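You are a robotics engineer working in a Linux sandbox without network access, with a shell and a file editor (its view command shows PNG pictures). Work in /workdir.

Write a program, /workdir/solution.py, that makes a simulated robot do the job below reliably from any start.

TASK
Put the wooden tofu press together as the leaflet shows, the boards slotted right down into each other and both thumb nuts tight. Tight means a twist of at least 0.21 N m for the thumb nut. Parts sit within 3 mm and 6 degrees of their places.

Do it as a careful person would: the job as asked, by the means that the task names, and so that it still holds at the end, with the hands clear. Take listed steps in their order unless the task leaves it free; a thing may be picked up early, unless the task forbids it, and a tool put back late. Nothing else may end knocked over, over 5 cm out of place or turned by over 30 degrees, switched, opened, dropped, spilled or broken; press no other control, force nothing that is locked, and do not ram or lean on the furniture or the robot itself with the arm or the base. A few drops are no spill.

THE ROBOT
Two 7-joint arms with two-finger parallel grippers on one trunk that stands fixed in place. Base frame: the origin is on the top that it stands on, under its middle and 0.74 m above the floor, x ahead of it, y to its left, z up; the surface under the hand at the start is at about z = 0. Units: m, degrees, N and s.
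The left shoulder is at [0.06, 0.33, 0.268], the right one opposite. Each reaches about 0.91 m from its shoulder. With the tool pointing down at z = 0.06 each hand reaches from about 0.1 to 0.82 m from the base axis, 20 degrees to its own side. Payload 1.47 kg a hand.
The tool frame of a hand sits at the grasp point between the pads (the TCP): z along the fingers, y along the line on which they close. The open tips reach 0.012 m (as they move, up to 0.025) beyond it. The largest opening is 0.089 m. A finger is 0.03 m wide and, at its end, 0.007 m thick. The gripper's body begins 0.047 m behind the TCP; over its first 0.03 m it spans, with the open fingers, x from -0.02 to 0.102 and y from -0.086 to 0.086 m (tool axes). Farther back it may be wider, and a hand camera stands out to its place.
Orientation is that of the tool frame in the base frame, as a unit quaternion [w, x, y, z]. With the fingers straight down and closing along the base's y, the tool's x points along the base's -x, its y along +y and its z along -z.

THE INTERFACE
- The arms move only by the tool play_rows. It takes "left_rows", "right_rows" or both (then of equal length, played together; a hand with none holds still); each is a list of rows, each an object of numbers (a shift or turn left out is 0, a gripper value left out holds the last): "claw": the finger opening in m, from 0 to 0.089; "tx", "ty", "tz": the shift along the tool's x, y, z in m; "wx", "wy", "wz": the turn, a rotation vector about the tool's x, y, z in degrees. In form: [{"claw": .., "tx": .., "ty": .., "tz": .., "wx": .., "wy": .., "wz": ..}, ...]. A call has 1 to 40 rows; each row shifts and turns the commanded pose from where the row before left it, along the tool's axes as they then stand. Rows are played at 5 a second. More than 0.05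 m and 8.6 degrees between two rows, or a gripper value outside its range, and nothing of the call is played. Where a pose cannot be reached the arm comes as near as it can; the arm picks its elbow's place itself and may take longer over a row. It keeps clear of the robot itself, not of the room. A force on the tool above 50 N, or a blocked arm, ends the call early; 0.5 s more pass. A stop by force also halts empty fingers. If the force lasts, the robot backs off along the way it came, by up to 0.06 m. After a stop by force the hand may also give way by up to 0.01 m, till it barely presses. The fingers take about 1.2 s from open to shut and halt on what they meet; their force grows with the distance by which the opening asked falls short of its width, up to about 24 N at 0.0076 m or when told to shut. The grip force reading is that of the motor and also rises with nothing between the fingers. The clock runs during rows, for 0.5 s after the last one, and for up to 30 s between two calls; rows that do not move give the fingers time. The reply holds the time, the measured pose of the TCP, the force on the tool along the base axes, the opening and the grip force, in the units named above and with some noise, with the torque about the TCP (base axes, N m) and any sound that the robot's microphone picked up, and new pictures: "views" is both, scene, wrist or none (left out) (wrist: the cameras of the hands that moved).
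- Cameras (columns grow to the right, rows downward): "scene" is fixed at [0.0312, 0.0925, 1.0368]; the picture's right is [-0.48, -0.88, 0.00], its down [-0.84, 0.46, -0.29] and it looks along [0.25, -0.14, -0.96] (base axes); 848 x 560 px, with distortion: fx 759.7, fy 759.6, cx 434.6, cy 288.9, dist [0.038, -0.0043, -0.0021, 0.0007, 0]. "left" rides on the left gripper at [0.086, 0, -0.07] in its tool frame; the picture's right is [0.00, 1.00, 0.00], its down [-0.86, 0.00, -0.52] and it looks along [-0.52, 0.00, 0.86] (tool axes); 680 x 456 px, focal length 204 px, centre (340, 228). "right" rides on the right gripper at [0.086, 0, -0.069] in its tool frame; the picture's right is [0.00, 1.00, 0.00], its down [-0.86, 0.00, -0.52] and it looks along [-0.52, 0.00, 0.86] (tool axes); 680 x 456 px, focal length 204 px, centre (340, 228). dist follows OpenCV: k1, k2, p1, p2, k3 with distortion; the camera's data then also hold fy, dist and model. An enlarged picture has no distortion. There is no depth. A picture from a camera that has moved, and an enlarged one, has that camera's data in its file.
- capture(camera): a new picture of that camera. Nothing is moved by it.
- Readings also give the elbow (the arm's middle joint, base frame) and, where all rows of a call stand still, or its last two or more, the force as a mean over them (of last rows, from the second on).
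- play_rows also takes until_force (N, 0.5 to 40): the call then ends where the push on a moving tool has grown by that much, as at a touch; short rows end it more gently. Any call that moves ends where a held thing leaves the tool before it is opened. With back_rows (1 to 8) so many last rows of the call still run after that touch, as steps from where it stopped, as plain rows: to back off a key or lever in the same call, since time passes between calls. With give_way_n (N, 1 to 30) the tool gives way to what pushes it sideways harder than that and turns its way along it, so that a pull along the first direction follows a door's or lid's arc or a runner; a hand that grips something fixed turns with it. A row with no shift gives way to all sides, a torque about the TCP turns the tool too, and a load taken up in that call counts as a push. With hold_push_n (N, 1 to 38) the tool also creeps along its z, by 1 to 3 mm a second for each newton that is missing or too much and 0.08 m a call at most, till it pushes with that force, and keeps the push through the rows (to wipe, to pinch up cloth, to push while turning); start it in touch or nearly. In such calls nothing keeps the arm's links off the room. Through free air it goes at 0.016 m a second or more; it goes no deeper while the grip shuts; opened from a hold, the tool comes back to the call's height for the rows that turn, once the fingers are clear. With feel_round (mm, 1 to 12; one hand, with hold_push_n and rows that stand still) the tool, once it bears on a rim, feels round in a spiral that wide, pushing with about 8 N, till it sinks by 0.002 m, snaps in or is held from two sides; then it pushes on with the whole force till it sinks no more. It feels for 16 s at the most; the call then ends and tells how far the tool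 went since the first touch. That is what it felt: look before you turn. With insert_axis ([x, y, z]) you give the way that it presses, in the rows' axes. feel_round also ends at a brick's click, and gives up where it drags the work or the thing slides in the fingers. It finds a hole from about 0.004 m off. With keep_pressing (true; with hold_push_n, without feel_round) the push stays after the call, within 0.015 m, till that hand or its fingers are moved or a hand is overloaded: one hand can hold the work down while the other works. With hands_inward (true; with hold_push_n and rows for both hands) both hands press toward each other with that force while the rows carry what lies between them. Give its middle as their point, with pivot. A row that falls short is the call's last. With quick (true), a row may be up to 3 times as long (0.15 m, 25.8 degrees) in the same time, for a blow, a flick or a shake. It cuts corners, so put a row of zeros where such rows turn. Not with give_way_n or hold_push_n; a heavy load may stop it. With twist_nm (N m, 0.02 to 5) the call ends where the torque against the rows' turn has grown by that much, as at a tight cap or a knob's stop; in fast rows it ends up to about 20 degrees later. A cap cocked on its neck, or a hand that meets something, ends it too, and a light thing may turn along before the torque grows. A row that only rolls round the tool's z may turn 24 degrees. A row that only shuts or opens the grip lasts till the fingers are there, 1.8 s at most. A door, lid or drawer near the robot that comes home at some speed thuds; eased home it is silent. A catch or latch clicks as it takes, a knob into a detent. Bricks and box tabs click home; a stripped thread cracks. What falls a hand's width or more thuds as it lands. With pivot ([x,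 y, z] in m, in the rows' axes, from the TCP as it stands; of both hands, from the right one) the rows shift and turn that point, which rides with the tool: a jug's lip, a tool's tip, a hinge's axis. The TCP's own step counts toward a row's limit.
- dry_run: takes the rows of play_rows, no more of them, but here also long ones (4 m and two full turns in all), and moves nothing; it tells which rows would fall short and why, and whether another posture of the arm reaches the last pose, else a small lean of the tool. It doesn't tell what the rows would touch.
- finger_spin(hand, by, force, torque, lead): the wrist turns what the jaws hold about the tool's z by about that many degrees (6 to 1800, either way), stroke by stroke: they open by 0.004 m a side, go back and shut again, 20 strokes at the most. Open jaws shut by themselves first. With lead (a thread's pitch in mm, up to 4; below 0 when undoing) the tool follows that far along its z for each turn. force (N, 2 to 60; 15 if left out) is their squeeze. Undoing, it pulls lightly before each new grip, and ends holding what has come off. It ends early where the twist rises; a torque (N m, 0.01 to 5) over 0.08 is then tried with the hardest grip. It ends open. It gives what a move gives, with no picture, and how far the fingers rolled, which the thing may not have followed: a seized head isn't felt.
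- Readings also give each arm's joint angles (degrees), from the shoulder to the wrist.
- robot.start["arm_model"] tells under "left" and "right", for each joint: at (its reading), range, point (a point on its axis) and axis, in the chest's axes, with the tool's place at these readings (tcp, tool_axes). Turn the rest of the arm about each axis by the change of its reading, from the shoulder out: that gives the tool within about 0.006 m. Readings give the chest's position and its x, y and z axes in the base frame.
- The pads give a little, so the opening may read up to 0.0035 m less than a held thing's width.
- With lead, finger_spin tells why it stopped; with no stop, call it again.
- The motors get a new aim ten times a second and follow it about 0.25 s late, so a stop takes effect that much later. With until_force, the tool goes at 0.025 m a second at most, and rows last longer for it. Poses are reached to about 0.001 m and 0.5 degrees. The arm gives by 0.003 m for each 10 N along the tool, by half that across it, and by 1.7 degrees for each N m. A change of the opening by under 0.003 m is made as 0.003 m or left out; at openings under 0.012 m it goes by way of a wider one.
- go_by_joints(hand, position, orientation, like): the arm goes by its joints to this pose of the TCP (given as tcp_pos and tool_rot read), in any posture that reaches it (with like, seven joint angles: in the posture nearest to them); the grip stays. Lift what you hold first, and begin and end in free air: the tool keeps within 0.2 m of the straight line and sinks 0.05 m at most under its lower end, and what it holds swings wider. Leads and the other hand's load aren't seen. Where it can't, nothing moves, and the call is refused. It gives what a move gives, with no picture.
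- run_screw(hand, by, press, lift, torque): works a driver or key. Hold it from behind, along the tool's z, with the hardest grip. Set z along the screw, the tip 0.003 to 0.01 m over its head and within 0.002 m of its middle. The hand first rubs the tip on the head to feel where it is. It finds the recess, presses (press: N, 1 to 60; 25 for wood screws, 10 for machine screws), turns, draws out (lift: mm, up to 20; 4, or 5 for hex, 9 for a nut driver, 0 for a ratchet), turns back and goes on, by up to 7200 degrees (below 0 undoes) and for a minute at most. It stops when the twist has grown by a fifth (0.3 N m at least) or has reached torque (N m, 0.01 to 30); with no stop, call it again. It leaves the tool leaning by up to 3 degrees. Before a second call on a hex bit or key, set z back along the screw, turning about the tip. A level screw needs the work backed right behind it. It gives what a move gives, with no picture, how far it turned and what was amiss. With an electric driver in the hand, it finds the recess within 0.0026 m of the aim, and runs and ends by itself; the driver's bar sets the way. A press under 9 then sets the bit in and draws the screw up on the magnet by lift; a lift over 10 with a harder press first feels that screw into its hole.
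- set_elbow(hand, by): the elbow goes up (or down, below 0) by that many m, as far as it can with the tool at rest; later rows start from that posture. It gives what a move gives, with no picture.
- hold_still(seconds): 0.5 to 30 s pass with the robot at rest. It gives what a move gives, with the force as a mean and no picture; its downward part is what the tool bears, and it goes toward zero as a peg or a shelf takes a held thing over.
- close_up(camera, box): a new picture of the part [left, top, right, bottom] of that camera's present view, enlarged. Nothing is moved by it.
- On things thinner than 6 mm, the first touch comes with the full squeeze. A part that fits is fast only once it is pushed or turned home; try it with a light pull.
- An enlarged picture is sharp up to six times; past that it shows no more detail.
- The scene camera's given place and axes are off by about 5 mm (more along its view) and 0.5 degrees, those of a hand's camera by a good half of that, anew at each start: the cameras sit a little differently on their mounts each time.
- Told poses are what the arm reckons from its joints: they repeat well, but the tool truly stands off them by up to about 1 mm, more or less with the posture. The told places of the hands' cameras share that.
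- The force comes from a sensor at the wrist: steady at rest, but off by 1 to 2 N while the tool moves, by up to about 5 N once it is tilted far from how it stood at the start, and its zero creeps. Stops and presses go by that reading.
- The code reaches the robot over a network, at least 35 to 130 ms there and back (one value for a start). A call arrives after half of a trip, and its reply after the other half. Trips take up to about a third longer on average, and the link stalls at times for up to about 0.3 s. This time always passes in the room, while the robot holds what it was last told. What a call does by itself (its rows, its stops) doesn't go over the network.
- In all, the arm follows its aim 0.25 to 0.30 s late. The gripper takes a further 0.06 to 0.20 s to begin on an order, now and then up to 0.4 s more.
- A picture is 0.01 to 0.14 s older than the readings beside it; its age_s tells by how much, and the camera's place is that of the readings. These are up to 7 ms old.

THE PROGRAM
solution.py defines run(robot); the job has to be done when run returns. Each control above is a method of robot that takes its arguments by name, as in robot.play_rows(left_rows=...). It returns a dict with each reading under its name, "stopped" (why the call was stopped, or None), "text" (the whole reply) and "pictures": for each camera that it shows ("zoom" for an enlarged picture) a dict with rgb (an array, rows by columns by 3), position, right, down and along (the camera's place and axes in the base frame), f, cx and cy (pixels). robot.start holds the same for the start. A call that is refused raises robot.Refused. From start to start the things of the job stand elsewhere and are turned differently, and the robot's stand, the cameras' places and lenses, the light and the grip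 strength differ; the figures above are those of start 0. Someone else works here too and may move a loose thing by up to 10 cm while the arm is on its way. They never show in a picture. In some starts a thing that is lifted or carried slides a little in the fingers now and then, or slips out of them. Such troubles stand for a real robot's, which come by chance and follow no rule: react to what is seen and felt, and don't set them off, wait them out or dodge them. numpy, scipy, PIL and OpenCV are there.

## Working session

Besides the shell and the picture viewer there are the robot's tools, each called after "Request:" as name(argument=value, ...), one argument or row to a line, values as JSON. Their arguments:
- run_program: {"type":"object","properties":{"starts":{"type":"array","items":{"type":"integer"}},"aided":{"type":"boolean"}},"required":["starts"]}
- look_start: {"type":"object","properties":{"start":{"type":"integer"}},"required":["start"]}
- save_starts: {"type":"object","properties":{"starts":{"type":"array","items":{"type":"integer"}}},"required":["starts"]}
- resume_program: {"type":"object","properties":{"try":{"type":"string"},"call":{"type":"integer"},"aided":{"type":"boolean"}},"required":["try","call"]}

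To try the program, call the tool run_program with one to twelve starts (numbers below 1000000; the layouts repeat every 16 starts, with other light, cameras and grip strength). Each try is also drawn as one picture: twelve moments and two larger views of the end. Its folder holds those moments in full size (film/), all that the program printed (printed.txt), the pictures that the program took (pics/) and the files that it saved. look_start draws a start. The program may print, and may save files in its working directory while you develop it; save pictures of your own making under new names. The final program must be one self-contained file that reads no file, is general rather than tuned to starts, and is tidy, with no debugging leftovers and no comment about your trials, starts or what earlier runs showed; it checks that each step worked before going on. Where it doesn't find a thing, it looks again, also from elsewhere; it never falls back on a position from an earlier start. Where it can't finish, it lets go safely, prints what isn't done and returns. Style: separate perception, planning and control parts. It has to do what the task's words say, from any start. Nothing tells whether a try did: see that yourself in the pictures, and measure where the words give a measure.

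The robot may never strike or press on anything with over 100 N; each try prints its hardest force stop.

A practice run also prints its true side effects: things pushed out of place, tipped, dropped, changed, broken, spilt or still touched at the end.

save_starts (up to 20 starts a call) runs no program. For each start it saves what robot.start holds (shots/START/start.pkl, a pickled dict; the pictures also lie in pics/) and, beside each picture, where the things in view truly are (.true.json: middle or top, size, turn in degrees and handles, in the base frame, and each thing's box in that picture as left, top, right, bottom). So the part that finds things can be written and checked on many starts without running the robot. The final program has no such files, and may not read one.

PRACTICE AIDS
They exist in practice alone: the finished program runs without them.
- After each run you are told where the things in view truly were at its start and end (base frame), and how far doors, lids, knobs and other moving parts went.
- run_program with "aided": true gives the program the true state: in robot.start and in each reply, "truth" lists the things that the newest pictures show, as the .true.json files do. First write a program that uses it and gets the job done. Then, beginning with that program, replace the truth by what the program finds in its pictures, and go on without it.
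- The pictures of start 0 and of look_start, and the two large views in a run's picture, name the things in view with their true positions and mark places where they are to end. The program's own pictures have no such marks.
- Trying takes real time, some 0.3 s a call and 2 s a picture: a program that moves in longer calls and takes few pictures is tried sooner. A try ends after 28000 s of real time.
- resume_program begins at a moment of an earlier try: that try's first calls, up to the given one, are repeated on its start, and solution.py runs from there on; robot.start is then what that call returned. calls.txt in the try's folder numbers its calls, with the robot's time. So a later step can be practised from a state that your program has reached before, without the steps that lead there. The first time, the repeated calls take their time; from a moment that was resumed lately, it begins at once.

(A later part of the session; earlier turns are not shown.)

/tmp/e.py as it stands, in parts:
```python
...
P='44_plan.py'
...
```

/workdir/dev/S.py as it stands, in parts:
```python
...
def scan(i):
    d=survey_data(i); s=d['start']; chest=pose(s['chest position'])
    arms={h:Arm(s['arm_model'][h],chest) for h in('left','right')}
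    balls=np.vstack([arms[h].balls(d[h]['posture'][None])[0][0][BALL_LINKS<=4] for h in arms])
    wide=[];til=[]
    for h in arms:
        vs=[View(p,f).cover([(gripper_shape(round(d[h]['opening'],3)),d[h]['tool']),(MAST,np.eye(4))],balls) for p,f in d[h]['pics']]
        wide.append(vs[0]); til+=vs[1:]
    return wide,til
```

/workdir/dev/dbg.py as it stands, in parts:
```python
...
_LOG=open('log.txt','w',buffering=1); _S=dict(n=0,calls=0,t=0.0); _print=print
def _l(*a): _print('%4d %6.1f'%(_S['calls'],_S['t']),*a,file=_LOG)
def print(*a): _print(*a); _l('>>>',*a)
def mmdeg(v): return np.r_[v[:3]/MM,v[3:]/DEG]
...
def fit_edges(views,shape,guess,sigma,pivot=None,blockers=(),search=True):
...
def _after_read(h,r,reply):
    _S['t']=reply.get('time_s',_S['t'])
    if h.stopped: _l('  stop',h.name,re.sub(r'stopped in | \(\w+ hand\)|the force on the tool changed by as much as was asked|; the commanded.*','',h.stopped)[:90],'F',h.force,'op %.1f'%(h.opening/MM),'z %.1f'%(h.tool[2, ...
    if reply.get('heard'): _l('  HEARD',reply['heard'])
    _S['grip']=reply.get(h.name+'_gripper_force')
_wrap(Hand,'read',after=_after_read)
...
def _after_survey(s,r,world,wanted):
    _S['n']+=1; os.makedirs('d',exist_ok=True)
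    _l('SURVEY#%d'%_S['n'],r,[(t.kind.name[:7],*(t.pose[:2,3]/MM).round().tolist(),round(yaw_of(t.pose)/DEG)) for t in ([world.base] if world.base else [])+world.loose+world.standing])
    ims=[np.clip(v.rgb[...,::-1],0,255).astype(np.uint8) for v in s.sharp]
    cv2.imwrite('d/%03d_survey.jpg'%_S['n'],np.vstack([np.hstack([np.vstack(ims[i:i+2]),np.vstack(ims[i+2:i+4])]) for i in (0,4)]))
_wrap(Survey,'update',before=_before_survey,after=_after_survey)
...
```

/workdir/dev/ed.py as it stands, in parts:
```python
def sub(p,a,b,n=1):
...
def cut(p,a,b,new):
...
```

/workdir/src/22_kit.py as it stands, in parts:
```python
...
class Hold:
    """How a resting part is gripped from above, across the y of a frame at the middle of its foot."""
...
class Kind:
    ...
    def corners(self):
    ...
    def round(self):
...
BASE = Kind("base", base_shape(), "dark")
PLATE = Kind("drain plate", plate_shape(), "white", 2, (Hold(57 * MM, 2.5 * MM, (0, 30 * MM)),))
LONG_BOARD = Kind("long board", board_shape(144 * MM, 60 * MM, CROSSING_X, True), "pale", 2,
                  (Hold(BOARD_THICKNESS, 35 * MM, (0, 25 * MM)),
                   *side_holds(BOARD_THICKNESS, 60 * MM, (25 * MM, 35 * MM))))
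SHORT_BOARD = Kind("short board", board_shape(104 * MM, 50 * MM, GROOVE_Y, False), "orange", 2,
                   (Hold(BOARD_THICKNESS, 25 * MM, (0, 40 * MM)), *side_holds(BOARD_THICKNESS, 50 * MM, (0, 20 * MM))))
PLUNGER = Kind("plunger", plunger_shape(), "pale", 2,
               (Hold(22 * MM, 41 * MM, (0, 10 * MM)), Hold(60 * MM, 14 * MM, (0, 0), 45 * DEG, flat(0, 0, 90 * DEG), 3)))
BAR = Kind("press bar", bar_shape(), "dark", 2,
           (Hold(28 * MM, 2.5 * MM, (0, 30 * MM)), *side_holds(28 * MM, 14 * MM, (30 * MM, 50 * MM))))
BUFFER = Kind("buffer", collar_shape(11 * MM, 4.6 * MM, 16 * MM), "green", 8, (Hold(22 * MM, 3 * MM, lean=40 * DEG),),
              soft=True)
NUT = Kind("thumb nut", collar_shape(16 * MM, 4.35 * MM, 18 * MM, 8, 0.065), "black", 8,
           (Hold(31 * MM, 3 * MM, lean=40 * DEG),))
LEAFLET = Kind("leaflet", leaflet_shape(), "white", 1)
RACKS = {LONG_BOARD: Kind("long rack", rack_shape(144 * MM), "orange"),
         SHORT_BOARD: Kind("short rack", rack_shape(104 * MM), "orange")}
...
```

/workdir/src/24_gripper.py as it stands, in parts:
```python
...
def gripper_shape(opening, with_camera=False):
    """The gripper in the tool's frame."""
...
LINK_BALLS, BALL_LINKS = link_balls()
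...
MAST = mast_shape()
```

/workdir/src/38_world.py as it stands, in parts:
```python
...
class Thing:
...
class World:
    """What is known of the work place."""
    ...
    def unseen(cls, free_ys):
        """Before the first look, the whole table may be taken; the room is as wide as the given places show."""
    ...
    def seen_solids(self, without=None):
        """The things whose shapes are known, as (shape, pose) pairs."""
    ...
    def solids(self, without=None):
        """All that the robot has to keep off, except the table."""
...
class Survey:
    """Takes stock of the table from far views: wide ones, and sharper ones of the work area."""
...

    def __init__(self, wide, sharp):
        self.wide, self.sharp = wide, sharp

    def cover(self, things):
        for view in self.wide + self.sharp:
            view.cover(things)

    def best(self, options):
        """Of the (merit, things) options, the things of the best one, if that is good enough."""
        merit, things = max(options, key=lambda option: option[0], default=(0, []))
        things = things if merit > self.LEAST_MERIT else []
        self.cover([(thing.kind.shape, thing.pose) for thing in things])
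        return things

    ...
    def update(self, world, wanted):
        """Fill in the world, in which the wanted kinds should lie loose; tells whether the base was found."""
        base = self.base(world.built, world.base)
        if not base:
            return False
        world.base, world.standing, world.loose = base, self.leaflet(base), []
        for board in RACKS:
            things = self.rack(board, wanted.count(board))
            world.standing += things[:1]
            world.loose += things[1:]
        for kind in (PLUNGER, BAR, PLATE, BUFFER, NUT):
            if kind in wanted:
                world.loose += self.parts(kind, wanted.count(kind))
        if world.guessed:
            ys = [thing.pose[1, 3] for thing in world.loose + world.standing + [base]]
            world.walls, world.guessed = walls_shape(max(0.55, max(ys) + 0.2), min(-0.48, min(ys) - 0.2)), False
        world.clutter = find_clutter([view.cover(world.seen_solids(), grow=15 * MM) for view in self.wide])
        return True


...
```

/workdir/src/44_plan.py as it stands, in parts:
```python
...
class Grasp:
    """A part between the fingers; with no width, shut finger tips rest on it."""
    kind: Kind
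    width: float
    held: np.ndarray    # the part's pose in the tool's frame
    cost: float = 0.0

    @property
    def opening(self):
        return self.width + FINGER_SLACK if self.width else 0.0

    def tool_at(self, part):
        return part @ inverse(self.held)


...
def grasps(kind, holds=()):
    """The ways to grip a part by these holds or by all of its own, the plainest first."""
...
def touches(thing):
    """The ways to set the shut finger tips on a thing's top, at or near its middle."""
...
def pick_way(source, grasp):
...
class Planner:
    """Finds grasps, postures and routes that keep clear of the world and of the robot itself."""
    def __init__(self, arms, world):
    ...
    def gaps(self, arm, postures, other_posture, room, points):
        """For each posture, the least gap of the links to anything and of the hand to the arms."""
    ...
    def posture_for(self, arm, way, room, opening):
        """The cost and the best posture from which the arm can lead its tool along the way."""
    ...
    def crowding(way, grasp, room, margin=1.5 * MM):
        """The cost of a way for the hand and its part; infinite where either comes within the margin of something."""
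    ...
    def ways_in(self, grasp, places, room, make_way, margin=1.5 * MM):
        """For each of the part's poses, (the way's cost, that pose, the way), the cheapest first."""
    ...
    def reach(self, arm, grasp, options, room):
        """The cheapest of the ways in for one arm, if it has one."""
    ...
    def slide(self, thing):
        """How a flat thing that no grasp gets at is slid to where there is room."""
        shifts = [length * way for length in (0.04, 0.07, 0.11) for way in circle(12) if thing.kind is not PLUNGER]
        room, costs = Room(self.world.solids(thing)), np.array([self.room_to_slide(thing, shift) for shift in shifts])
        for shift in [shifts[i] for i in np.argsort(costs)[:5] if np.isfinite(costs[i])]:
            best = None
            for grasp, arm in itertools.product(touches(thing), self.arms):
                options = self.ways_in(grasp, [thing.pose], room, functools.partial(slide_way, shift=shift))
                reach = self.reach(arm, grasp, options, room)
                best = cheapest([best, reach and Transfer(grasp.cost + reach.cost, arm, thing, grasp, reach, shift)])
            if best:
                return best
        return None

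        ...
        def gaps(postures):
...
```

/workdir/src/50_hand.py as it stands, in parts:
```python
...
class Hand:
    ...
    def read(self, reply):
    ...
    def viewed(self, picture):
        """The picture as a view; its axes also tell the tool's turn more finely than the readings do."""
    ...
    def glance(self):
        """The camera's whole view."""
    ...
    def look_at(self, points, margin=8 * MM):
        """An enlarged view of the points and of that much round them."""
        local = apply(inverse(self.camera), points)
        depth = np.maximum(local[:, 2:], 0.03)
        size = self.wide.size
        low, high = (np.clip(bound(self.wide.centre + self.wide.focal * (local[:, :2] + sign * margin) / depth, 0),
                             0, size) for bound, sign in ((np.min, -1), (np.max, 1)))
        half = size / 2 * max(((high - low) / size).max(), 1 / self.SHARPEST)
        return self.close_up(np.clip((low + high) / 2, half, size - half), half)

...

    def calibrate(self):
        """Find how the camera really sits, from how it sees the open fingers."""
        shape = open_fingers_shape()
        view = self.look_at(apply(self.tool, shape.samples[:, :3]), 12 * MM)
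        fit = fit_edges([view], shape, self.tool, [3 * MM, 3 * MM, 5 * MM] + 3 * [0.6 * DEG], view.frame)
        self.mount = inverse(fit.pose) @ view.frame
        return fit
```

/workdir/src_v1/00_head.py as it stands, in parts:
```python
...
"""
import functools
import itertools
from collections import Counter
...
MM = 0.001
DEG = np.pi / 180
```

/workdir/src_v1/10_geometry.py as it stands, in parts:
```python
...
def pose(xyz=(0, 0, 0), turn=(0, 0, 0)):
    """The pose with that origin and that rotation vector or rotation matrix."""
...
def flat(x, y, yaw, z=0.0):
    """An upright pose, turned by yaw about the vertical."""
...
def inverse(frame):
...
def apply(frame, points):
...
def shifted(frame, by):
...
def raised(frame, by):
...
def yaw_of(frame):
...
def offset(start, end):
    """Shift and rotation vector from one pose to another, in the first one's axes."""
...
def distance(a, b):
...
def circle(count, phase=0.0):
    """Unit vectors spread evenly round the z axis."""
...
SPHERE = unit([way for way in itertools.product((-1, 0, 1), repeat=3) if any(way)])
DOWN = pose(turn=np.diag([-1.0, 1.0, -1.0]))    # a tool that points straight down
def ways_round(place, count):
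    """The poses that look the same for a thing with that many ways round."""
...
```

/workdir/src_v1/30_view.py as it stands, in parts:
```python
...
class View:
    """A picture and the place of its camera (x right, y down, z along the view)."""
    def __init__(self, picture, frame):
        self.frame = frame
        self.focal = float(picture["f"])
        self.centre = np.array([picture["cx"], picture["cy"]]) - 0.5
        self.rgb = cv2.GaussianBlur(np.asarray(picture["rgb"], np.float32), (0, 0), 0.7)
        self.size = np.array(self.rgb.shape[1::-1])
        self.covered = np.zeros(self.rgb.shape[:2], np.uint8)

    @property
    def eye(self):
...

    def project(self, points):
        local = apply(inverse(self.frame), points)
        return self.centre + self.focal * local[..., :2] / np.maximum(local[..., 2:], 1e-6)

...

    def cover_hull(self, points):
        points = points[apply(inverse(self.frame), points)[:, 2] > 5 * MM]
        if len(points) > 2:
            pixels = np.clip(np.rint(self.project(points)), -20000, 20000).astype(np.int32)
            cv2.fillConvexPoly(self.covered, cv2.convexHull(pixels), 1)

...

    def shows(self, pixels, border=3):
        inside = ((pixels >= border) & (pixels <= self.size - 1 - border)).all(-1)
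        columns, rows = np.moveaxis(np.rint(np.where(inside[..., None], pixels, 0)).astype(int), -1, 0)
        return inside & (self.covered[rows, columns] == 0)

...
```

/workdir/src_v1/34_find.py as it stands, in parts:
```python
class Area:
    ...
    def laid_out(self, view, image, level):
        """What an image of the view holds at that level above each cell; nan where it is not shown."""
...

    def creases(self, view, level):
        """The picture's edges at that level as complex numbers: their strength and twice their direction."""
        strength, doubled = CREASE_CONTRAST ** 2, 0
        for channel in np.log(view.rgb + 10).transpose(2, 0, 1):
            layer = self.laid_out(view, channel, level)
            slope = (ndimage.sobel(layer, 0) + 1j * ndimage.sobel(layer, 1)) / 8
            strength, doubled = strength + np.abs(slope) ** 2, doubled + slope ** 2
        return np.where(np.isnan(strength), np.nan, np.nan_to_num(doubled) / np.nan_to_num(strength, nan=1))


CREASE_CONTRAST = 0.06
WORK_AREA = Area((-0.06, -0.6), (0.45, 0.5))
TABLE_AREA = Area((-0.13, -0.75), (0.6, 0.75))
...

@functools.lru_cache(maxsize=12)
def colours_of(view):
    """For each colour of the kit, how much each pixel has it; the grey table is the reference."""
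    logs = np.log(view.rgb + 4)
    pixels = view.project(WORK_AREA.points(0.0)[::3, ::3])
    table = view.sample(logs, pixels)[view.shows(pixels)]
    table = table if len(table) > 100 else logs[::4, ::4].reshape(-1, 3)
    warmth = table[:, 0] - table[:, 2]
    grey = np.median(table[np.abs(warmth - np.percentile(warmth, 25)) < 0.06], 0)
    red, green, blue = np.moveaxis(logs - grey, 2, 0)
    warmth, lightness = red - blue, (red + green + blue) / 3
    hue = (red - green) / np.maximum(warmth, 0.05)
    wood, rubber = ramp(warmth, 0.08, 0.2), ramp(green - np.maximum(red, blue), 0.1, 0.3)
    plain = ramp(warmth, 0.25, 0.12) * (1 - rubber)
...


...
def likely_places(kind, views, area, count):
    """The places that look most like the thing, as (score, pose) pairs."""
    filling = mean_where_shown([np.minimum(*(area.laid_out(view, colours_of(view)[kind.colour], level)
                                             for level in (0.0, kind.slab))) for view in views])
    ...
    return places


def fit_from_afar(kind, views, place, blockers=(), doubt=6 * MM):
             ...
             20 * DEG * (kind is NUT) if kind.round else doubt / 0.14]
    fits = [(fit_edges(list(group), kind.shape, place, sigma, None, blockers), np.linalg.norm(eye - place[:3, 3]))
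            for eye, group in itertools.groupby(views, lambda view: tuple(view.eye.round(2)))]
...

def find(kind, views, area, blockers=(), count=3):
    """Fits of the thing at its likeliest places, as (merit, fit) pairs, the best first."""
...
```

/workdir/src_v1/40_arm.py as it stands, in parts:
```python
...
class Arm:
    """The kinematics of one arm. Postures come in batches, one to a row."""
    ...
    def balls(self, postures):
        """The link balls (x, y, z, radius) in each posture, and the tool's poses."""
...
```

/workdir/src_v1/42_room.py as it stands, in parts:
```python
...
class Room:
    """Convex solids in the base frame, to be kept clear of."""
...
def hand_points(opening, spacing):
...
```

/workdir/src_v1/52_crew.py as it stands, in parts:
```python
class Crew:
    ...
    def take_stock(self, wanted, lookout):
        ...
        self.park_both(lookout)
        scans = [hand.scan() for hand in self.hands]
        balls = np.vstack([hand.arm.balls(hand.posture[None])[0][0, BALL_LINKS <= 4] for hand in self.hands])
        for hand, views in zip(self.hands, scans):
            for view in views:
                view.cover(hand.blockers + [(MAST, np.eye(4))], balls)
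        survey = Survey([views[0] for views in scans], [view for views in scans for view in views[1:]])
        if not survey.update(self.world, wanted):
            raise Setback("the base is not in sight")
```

View /workdir/pics/a.png

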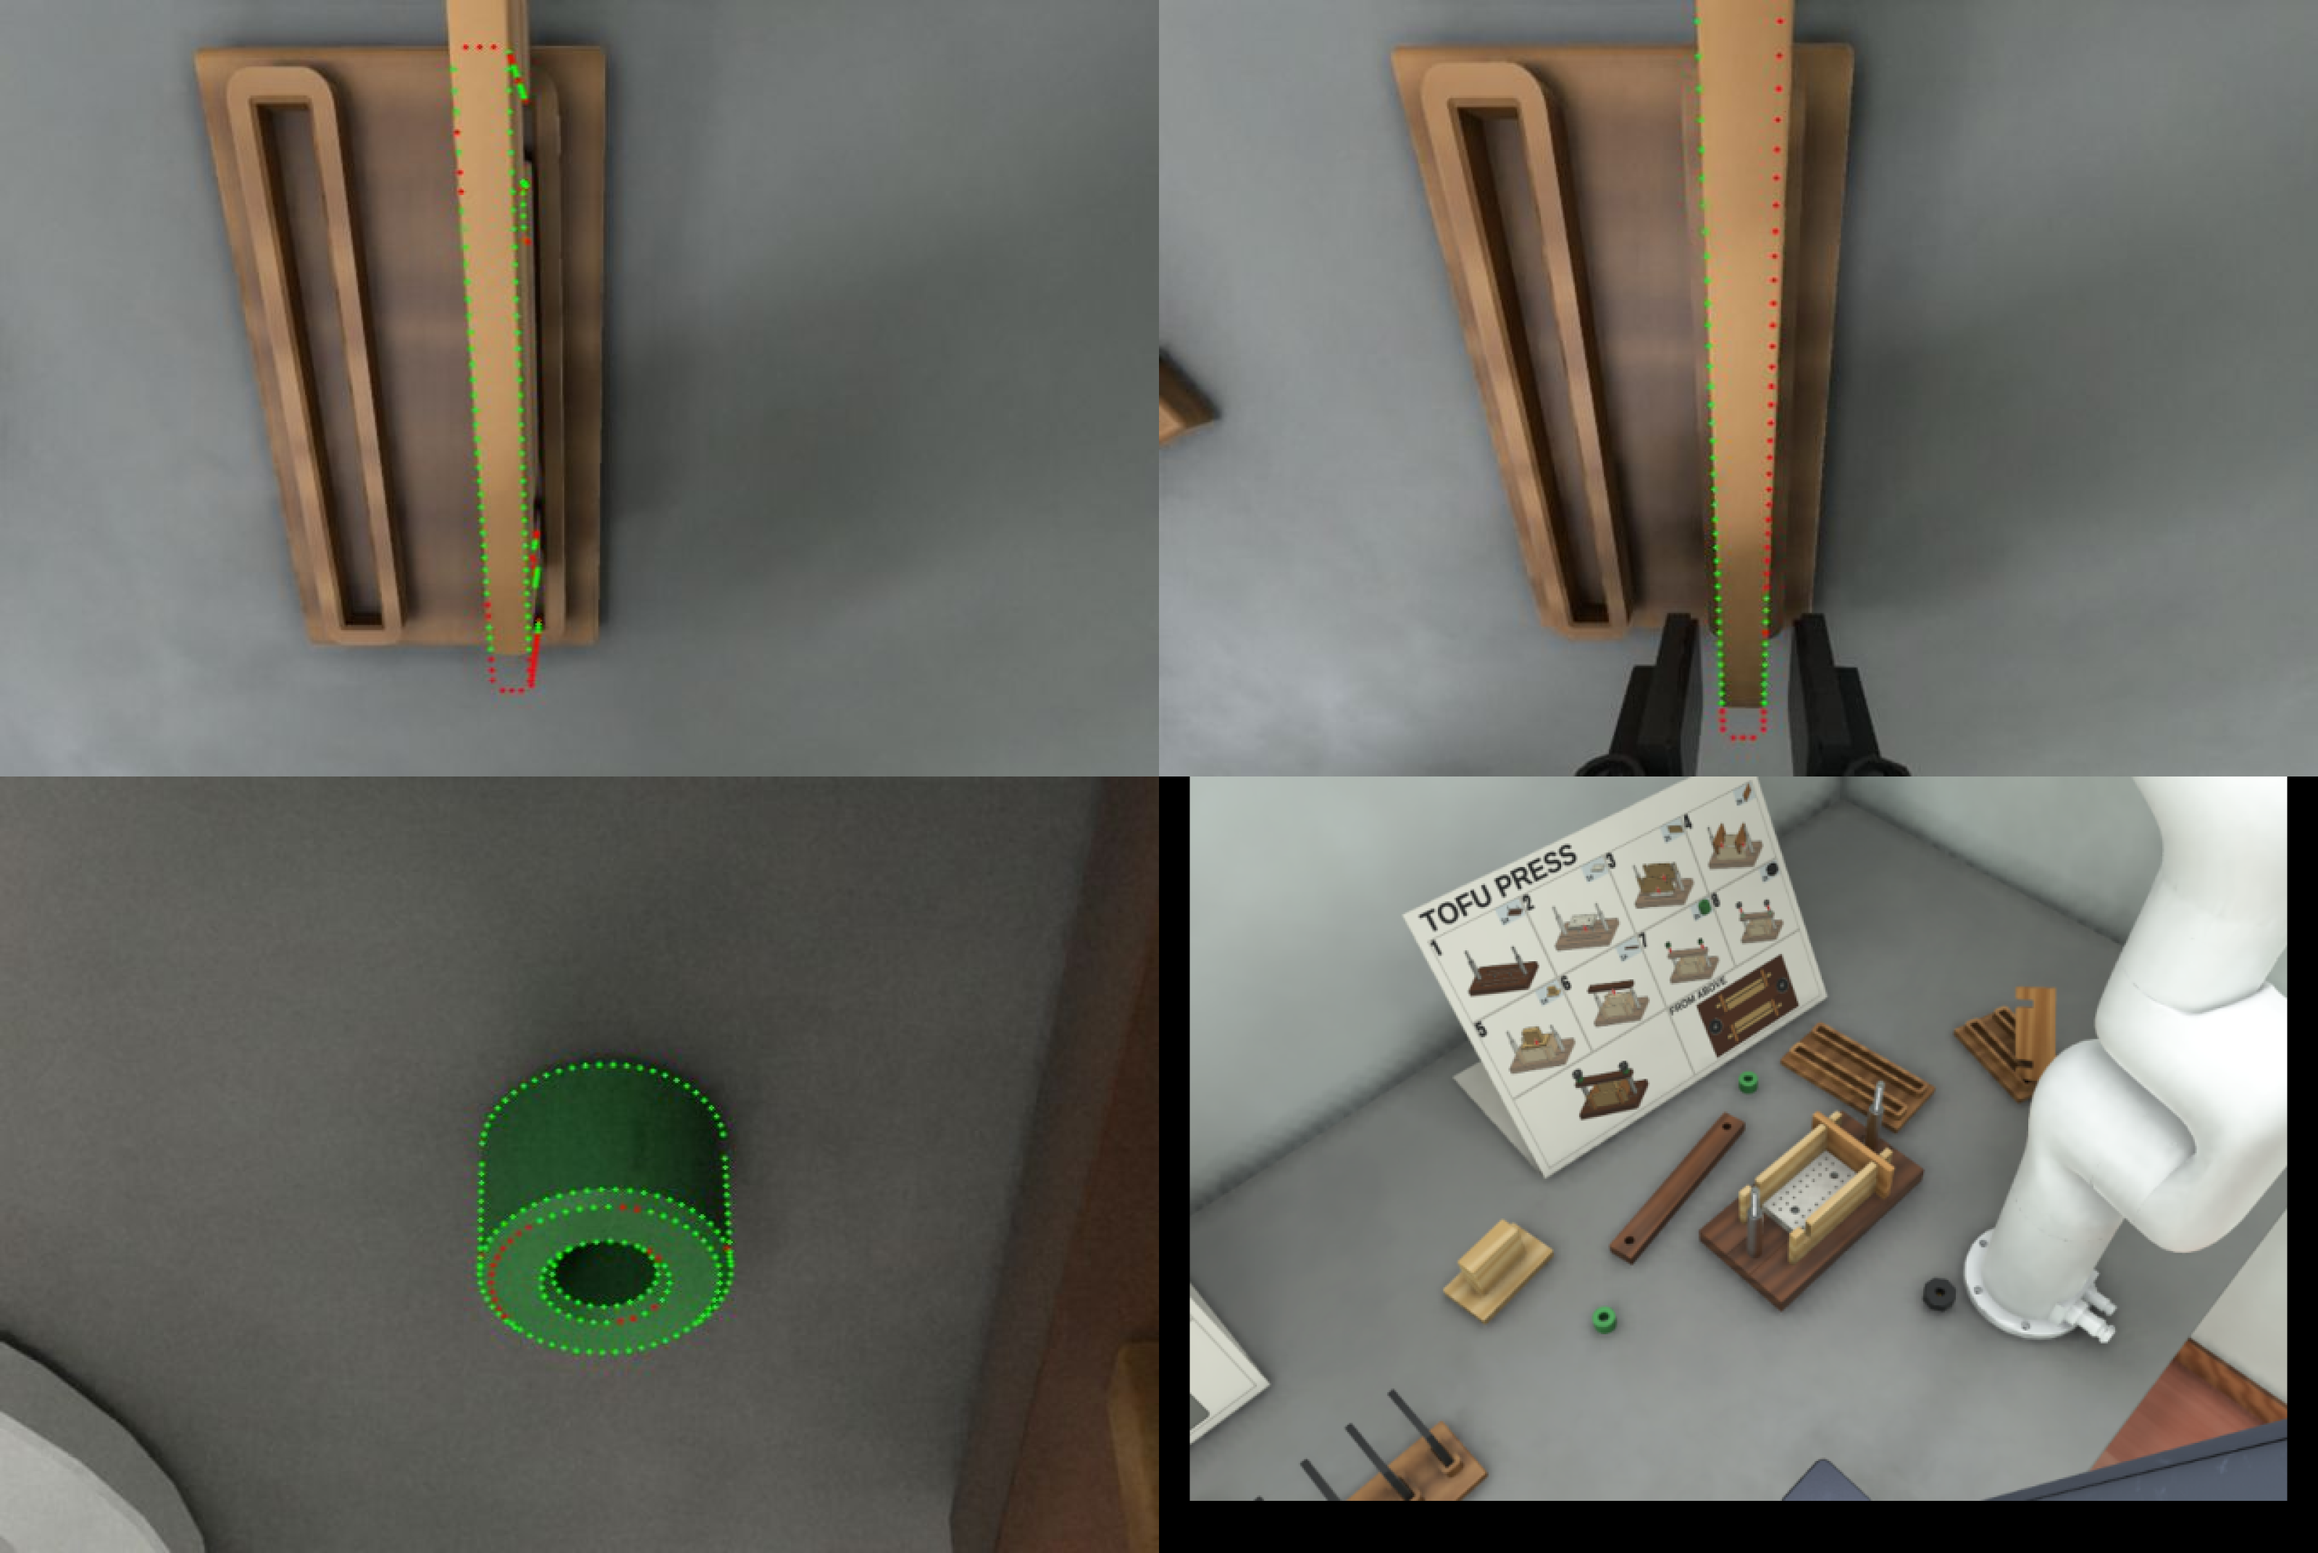

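```bash
cd /workdir && cat > dev/R.py <<'EOF'
exec(open('/workdir/dev/S.py').read())
KINDS={'tofu press base':BASE,'drain plate':PLATE,'long side board':LONG_BOARD,'short end board':SHORT_BOARD,'wooden plunger':PLUNGER,'press bar':BAR,'rubber buffer':BUFFER,'thumb nut':NUT,'leaflet':LEAFLET,'lr':RACKS[LONG_BOARD],'sr':RACKS[SHORT_BOARD]}
def unpack(p):
    v=View(dict(p,rgb=cv2.imdecode(p['png'],1)),p['frame']); v.covered=cv2.imdecode(p['covered'],0); return v
def shape_of(n): return MAST if n=='mast' else KINDS[n].shape if isinstance(n,str) else gripper_shape(n or 0.0)
def load(run,n,tag=''): return pickle.load(open(f'/workdir/runs/{run}/d/{n:03d}{tag}.pkl','rb'))
def arms_of(i):
    s=pickle.load(open(f'/workdir/shots/{i%16}/start.pkl','rb')); return [Arm(s['arm_model'][h],pose(s['chest position'])) for h in('left','right')]
def survey_of(run,n):
    d=load(run,n,'_survey'); w=World.unseen([.3,-.3])
    if d['base']: w.base=Thing(BASE,d['base'][0][1])
    w.built=[Thing(KINDS[k],p) for k,p in d['built']]
    return d,w,Survey([unpack(p) for p in d['wide']],[unpack(p) for p in d['sharp']]),[KINDS[k] for k in d['wanted']]
def sighting(run,n):
    d=load(run,n); d['views']=[unpack(p) for p in d['views']]; d['bl']=[(shape_of(s),p) for s,p in d['bl']]; d['kind']=KINDS[d['shape']]; return d
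def err(d,place,name=None):
    name=name or d['shape']; c=apply(place,(0,0,np.ptp(KINDS[name].corners[:,2])/2))
    return min([(c-t['centre'])@place[:3,:3]/MM for t in d['truth'] if t['name']==name],key=np.linalg.norm).round(1)
EOF
cat > /tmp/t.py <<'EOF'
exec(open('/workdir/dev/R.py').read())
d,w,s,wanted=survey_of('035_start63',144); s.update(w,wanted); arms=arms_of(63); P=Planner(arms,w)
th=[t for t in w.loose if t.kind is BUFFER][0]; room=Room(w.solids(th)); print(th.pose[:3,3])
rows=[]
for g in grasps(BUFFER):
    if g.cost>1.5: continue
    for part in ways_round(th.pose,24):
        way=pick_way(part,g); c=P.crowding(way,g,room)
        if np.isfinite(c):
            r=[P.posture_for(a,way,room,g.opening)[0] for a in arms]
            z=P.pedestals.gaps(apply(way.tight[0],hand_points(g.opening,.01))).min()
            rows.append((round(offset(DOWN,inverse(g.held))[4]/DEG),round(yaw_of(way.tight[0])/DEG),round(c,1),np.round(r,1),round(z/MM)))
for r in rows: print(r)
shift=np.array([0,.07,0])
best=None
for g,arm in itertools.product(touches(th),arms):
    o=P.ways_in(g,[th.pose],room,functools.partial(slide_way,shift=shift)); r=P.reach(arm,g,o,room)
    if r:
        t=shifted(g.tool_at(th.pose),shift); pts=hand_points(0.,.005)
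        print('slide',arm.side,round(g.cost+r.cost,1),t[:3,2].round(2),t[:3,0].round(2),'rise gap',[round(room.gaps(apply(raised(t,h),pts)).min()/MM) for h in (0,.02,.04,.06,.08,.1)])
EOF
python3 /tmp/t.py 2>&1 | tail -50
```

```text
(-20, -150, np.float64(0.0), array([inf, inf]), -63)
(-20, -135, np.float64(0.4), array([inf, inf]), -55)
(-20, 120, np.float64(1.6), array([inf, inf]), -4)
(-20, 135, np.float64(0.4), array([inf, inf]), -8)
(-20, 150, np.float64(0.2), array([inf, inf]), -15)
(-20, 165, np.float64(0.0), array([inf, inf]), -21)
(20, -60, np.float64(1.6), array([inf, inf]), -4)
(20, -45, np.float64(0.4), array([inf, inf]), -8)
(20, -30, np.float64(0.2), array([inf, inf]), -15)
(20, -15, np.float64(0.0), array([inf, inf]), -22)
(20, 0, np.float64(0.0), array([inf, inf]), -26)
(20, 15, np.float64(0.0), array([inf, inf]), -32)
(20, 30, np.float64(0.0), array([inf, inf]), -38)
(20, 45, np.float64(0.4), array([inf, inf]), -38)
(20, 60, np.float64(0.4), array([inf, inf]), -30)
(-30, 180, np.float64(0.0), array([inf, inf]), -39)
(-30, -165, np.float64(0.0), array([inf, inf]), -46)
(-30, -150, np.float64(0.0), array([inf, inf]), -62)
(-30, -135, np.float64(0.0), array([inf, inf]), -55)
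(-30, 120, np.float64(0.7), array([inf, inf]), 0)
(-30, 135, np.float64(0.0), array([inf, inf]), -7)
(-30, 150, np.float64(0.0), array([inf, inf]), -16)
(-30, 165, np.float64(0.0), array([inf, inf]), -29)
(30, -60, np.float64(0.7), array([inf, inf]), 0)
(30, -45, np.float64(0.0), array([inf, inf]), -7)
(30, -30, np.float64(0.0), array([inf, inf]), -16)
(30, -15, np.float64(0.0), array([inf, inf]), -29)
(30, 0, np.float64(0.0), array([inf, inf]), -39)
(30, 15, np.float64(0.0), array([inf, inf]), -46)
(30, 30, np.float64(0.0), array([inf, inf]), -55)
(30, 45, np.float64(0.0), array([inf, inf]), -54)
(30, 60, np.float64(0.3), array([inf, inf]), -46)
(30, 75, np.float64(1.7), array([inf, inf]), -37)
(-40, 180, np.float64(0.0), array([inf, inf]), -49)
(-40, -165, np.float64(0.0), array([inf, inf]), -63)
(-40, -150, np.float64(0.0), array([inf, inf]), -61)
(-40, -135, np.float64(1.7), array([inf, inf]), -59)
(-40, 120, np.float64(0.1), array([inf, inf]), 6)
(-40, 135, np.float64(0.0), array([inf, inf]), -7)
(-40, 150, np.float64(0.0), array([inf, inf]), -17)
(-40, 165, np.float64(0.0), array([inf, inf]), -33)
(40, -60, np.float64(0.1), array([inf, inf]), 6)
(40, -45, np.float64(0.0), array([inf, inf]), -7)
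(40, -30, np.float64(0.0), array([inf, inf]), -17)
(40, -15, np.float64(0.0), array([inf, inf]), -33)
(40, 0, np.float64(0.0), array([inf, inf]), -49)
(40, 15, np.float64(0.0), array([inf, inf]), -63)
(40, 30, np.float64(0.0), array([inf, inf]), -64)
slide 1.0 3.4 [-0.   -0.5  -0.87] [ 0.    0.87 -0.5 ] rise gap [2, 8, 16, 23, 28, 43]
slide -1.0 3.4 [-0.   -0.5  -0.87] [ 0.    0.87 -0.5 ] rise gap [2, 8, 16, 23, 28, 43]
```

```bash
cd /workdir && cat > /tmp/e.py <<'EOF'
exec(open('/workdir/dev/ed.py').read())
sub('00_head.py','import functools\n','import copy\nimport functools\n')
V='30_view.py'
cut(V,'    def cover_hull','    def shows','''    def without(self, things=(), balls=(), grow=2 * MM):
        """This view less the pixels that these (shape, pose) pairs and balls take up, grown by that much."""
        view = copy.copy(self)
        view.covered = self.covered.copy()
        hulls = [(apply(place, corners)[:, None] + grow * SPHERE).reshape(-1, 3)
                 for shape, place in things for corners in shape.corners]
        for points in hulls + [centre + (radius + grow) * SPHERE for *centre, radius in balls]:
            points = points[apply(inverse(self.frame), points)[:, 2] > 5 * MM]
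            if len(points) > 2:
                pixels = np.clip(np.rint(self.project(points)), -20000, 20000).astype(np.int32)
                cv2.fillConvexPoly(view.covered, cv2.convexHull(pixels), 1)
        return view

''')
sub(V,"        self.covered = np.zeros(self.rgb.shape[:2], np.uint8)\n","        self.covered = np.zeros(self.rgb.shape[:2], np.uint8)\n        self.colours = {}    # see colours_of\n")
F='34_find.py'
sub(F,'@functools.lru_cache(maxsize=12)\ndef colours_of','def colours_of')
sub(F,'colours_of(view)[kind.colour]','view.colours[kind.colour]')
cut(F,'    def creases(self','CREASE_CONTRAST = ','''    def creases(self, view, level):
        return creases_in([self.laid_out(view, channel, level) for channel in view.logs], 0.06)


def creases_in(layers, contrast):
    """A picture's edges as complex numbers: how far they exceed that contrast, and twice their direction."""
    slopes = np.array([ndimage.sobel(layer, 0) + 1j * ndimage.sobel(layer, 1) for layer in layers]) / 8
    strength = contrast ** 2 + (np.abs(slopes) ** 2).sum(0)
    return np.where(np.isnan(strength), np.nan, np.nan_to_num((slopes ** 2).sum(0)) / np.nan_to_num(strength, nan=1))


''')
sub(F,'CREASE_CONTRAST = 0.06\n','')
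sub(V,'''    def project(self''','''    @property
    def logs(self):
        """The logarithms of the three colours."""
        return np.log(self.rgb + 10).transpose(2, 0, 1)

    def project(self''')
cut(F,'    fits = [(fit_edges(list(group)','def find(','''    fits = [(fit_edges([view], kind.shape, place, sigma, None, blockers), distance(view.frame, place)) for view in views]
    return max(fits, key=lambda pair: pair[0].count * pair[0].support / pair[1])[0]


''')
W='38_world.py'
cut(W,'    def __init__(self, wide, sharp)','    def best','''    def __init__(self, wide, sharp):
        for view in sharp:
            view.colours = colours_of(view)
        self.wide, self.sharp, self.bare = wide, sharp, sharp

    def cover(self, things):
        self.wide, self.sharp = ([view.without(things) for view in views] for views in (self.wide, self.sharp))

''')
sub(W,'''        for view in sharp:
            view.colours''','''        for view in wide + sharp:
            view.colours''')
sub(W,'view.cover(world.seen_solids(), grow','view.without(world.seen_solids(), grow')
H='50_hand.py'
cut(H,'        return self.close_up(np.clip','    def calibrate','''        return self.viewed(self.close_up(np.clip((low + high) / 2, half, size - half), half))

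    def close_up(self, middle, half):
        box = np.r_[middle - half, middle + half].round(1).tolist()
        return self.robot.close_up(camera=self.name, box=box)["pictures"]["zoom"]

    def scan(self):
        """The whole view, and a sharper one of the work area, pieced together from four enlarged pictures."""
        wide = self.glance()
        half = wide.size / 8
        middle = np.clip(wide.project(np.array([0.295, -0.05, 0])), 2 * half, wide.size - 2 * half).round()
        tiles = [[self.close_up(middle + half * (x, y), half) for x in (-1, 1)] for y in (-1, 1)]
        rgb = np.vstack([np.hstack([tile["rgb"] for tile in row]) for row in tiles])
        return wide, self.viewed({**tiles[0][0], "rgb": rgb})

''')
C='52_crew.py'
cut(C,'        scans = [hand.scan()','        if not survey','''        balls = np.vstack([hand.arm.balls(hand.posture[None])[0][0, BALL_LINKS <= 4] for hand in self.hands])
        scans = [[view.without(hand.blockers + [(MAST, np.eye(4))], balls) for view in hand.scan()]
                 for hand in self.hands]
        survey = Survey(*map(list, zip(*scans)))
''')
sub('22_kit.py','"green", 8, (Hold(22','"green", 16, (Hold(22')
sub('44_plan.py',"for way in circle(12) if thing.kind is not PLUNGER]","for way in circle(12)]")
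sub('44_plan.py','''        shifts = [length * way for''','''        if thing.kind in (PLUNGER, BUFFER):    # one would tip over, the other clings to the table
            return None
        shifts = [length * way for''')
sub('44_plan.py',"room, functools.partial(slide_way, shift=shift))","room, functools.partial(slide_way, shift=shift), 5 * MM)")
# dev
s=open('/workdir/dev/S.py').read()
i=s.index("        vs=[View(p,f).cover"); 
s=s[:i]+"""        vs=[v.without([(gripper_shape(round(d[h]['opening'],3)),d[h]['tool']),(MAST,np.eye(4))],balls) for v in (View(*d[h]['pics'][0]),View(stitch([p for p,f in d[h]['pics'][1:]]),d[h]['pics'][1][1]))]
        wide.append(vs[0]); til.append(vs[1])
    return wide,til
def stitch(ps,key='rgb'):
    return dict(ps[0],**{key:np.hstack([np.vstack([p[key] for p in ps[:2]]),np.vstack([p[key] for p in ps[2:]])])})
"""
open('/workdir/dev/S.py','w').write(s)
s=open('/workdir/dev/R.py').read()
s=s.replace("[unpack(p) for p in d['sharp']])","sharp_of(d))")+"""def sharp_of(d):
    if len(d['sharp'])==2: return [unpack(p) for p in d['sharp']]
    out=[]
    for ps in (d['sharp'][:4],d['sharp'][4:]):
        ps=[dict(p,rgb=cv2.imdecode(p['png'],1),covered=cv2.imdecode(p['covered'],0)) for p in ps]
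        v=View(stitch(ps),ps[0]['frame']); v.covered=stitch(ps,'covered')['covered']; out.append(v)
    return out
"""
open('/workdir/dev/R.py','w').write(s)
s=open('/workdir/dev/dbg.py').read()
i=s.index("    cv2.imwrite('d/%03d_survey.jpg'"); j=s.index('\n',i)
s=s[:i]+"    cv2.imwrite('d/%03d_survey.jpg'%_S['n'],np.vstack(ims))"+s[j:]
s=s.replace("    _S['grip']=","    _TR.write('%d %s %s %.4f\\n'%(_S['calls'],h.name,' '.join('%.4f'%x for x in h.posture),h.opening))\n    _S['grip']=").replace("def _l(*a)","_TR=open('track.txt','w',buffering=1)\ndef _l(*a)")
open('/workdir/dev/dbg.py','w').write(s)
EOF
python3 /tmp/e.py; cat > /tmp/t.py <<'EOF'
exec(open('/workdir/dev/R.py').read())
d,w,s,wanted=survey_of('035_start57',90); print([(p['f'],p['cx'],p['cy']) for p in d['sharp'][:4]])
t=time.time(); s.update(w,wanted); print(time.time()-t,[(t.kind.name,t.pose[:2,3]) for t in w.loose+w.standing])
cv2.imwrite('pics/a.png',cv2.resize(np.hstack([v.rgb[...,::-1]*(1-.2*v.covered[...,None]) for v in s.bare]),None,fx=.65,fy=.65,interpolation=cv2.INTER_AREA))
for run,n in (('035_start59',177),('035_start59',179)):
    d=sighting(run,n); sig,piv=d['args']
    for ph in (-15,0,15):
        f=fit_edges(d['views'],NUT.shape,d['guess']@flat(0,0,ph*DEG),np.r_[sig[:5],7*DEG],piv,d['bl']); print(n,ph,round(f.support,2),round(f.weakest,2),mmdeg(offset(d['guess'],f.pose)).round(1),err(d,f.pose))
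EOF
python3 /tmp/t.py
```

```text
[(814.4, 232.0, 636.0), (814.4, 232.0, 180.0), (814.4, -448.0, 636.0), (814.4, -448.0, 180.0)]
8.099669456481934 [('plunger', array([0.445, 0.029])), ('press bar', array([ 0.39 , -0.169])), ('buffer', array([ 0.328, -0.008])), ('buffer', array([ 0.437, -0.321])), ('thumb nut', array([ 0.111, -0.252])), ('thumb nut', array([ 0.115, -0.436])), ('leaflet', array([ 0.58 , -0.292])), ('long rack', array([ 0.355, -0.419])), ('short rack', array([ 0.244, -0.572]))]
177 -15 0.78 0.76 [  4.2   5.1  -0.3   0.    0.  -18.1] [ 0.7 -0.1 -0.8]
177 0 0.24 0.2 [ 3.4  6.  -0.   0.   0.  -3.4] [-0.2  0.5 -0.5]
177 15 0.78 0.75 [ 4.2  5.1 -0.3  0.   0.  26.6] [ 0.4 -0.6 -0.8]
179 -15 0.25 0.23 [  6.4  -2.    0.    0.    0.  -15.9] [ 0.  -0.6 -0.5]
179 0 0.73 0.67 [ 6.3 -2.1 -0.4  0.   0.   6.3] [-0.4 -0.6 -0.9]
179 15 0.74 0.68 [ 6.3 -2.1 -0.4  0.   0.   6.8] [-0.4 -0.6 -0.9][ WARN:0@8.687] global loadsave.cpp:1063 imwrite_ Unsupported depth image for selected encoder is fallbacked to CV_8U.
```

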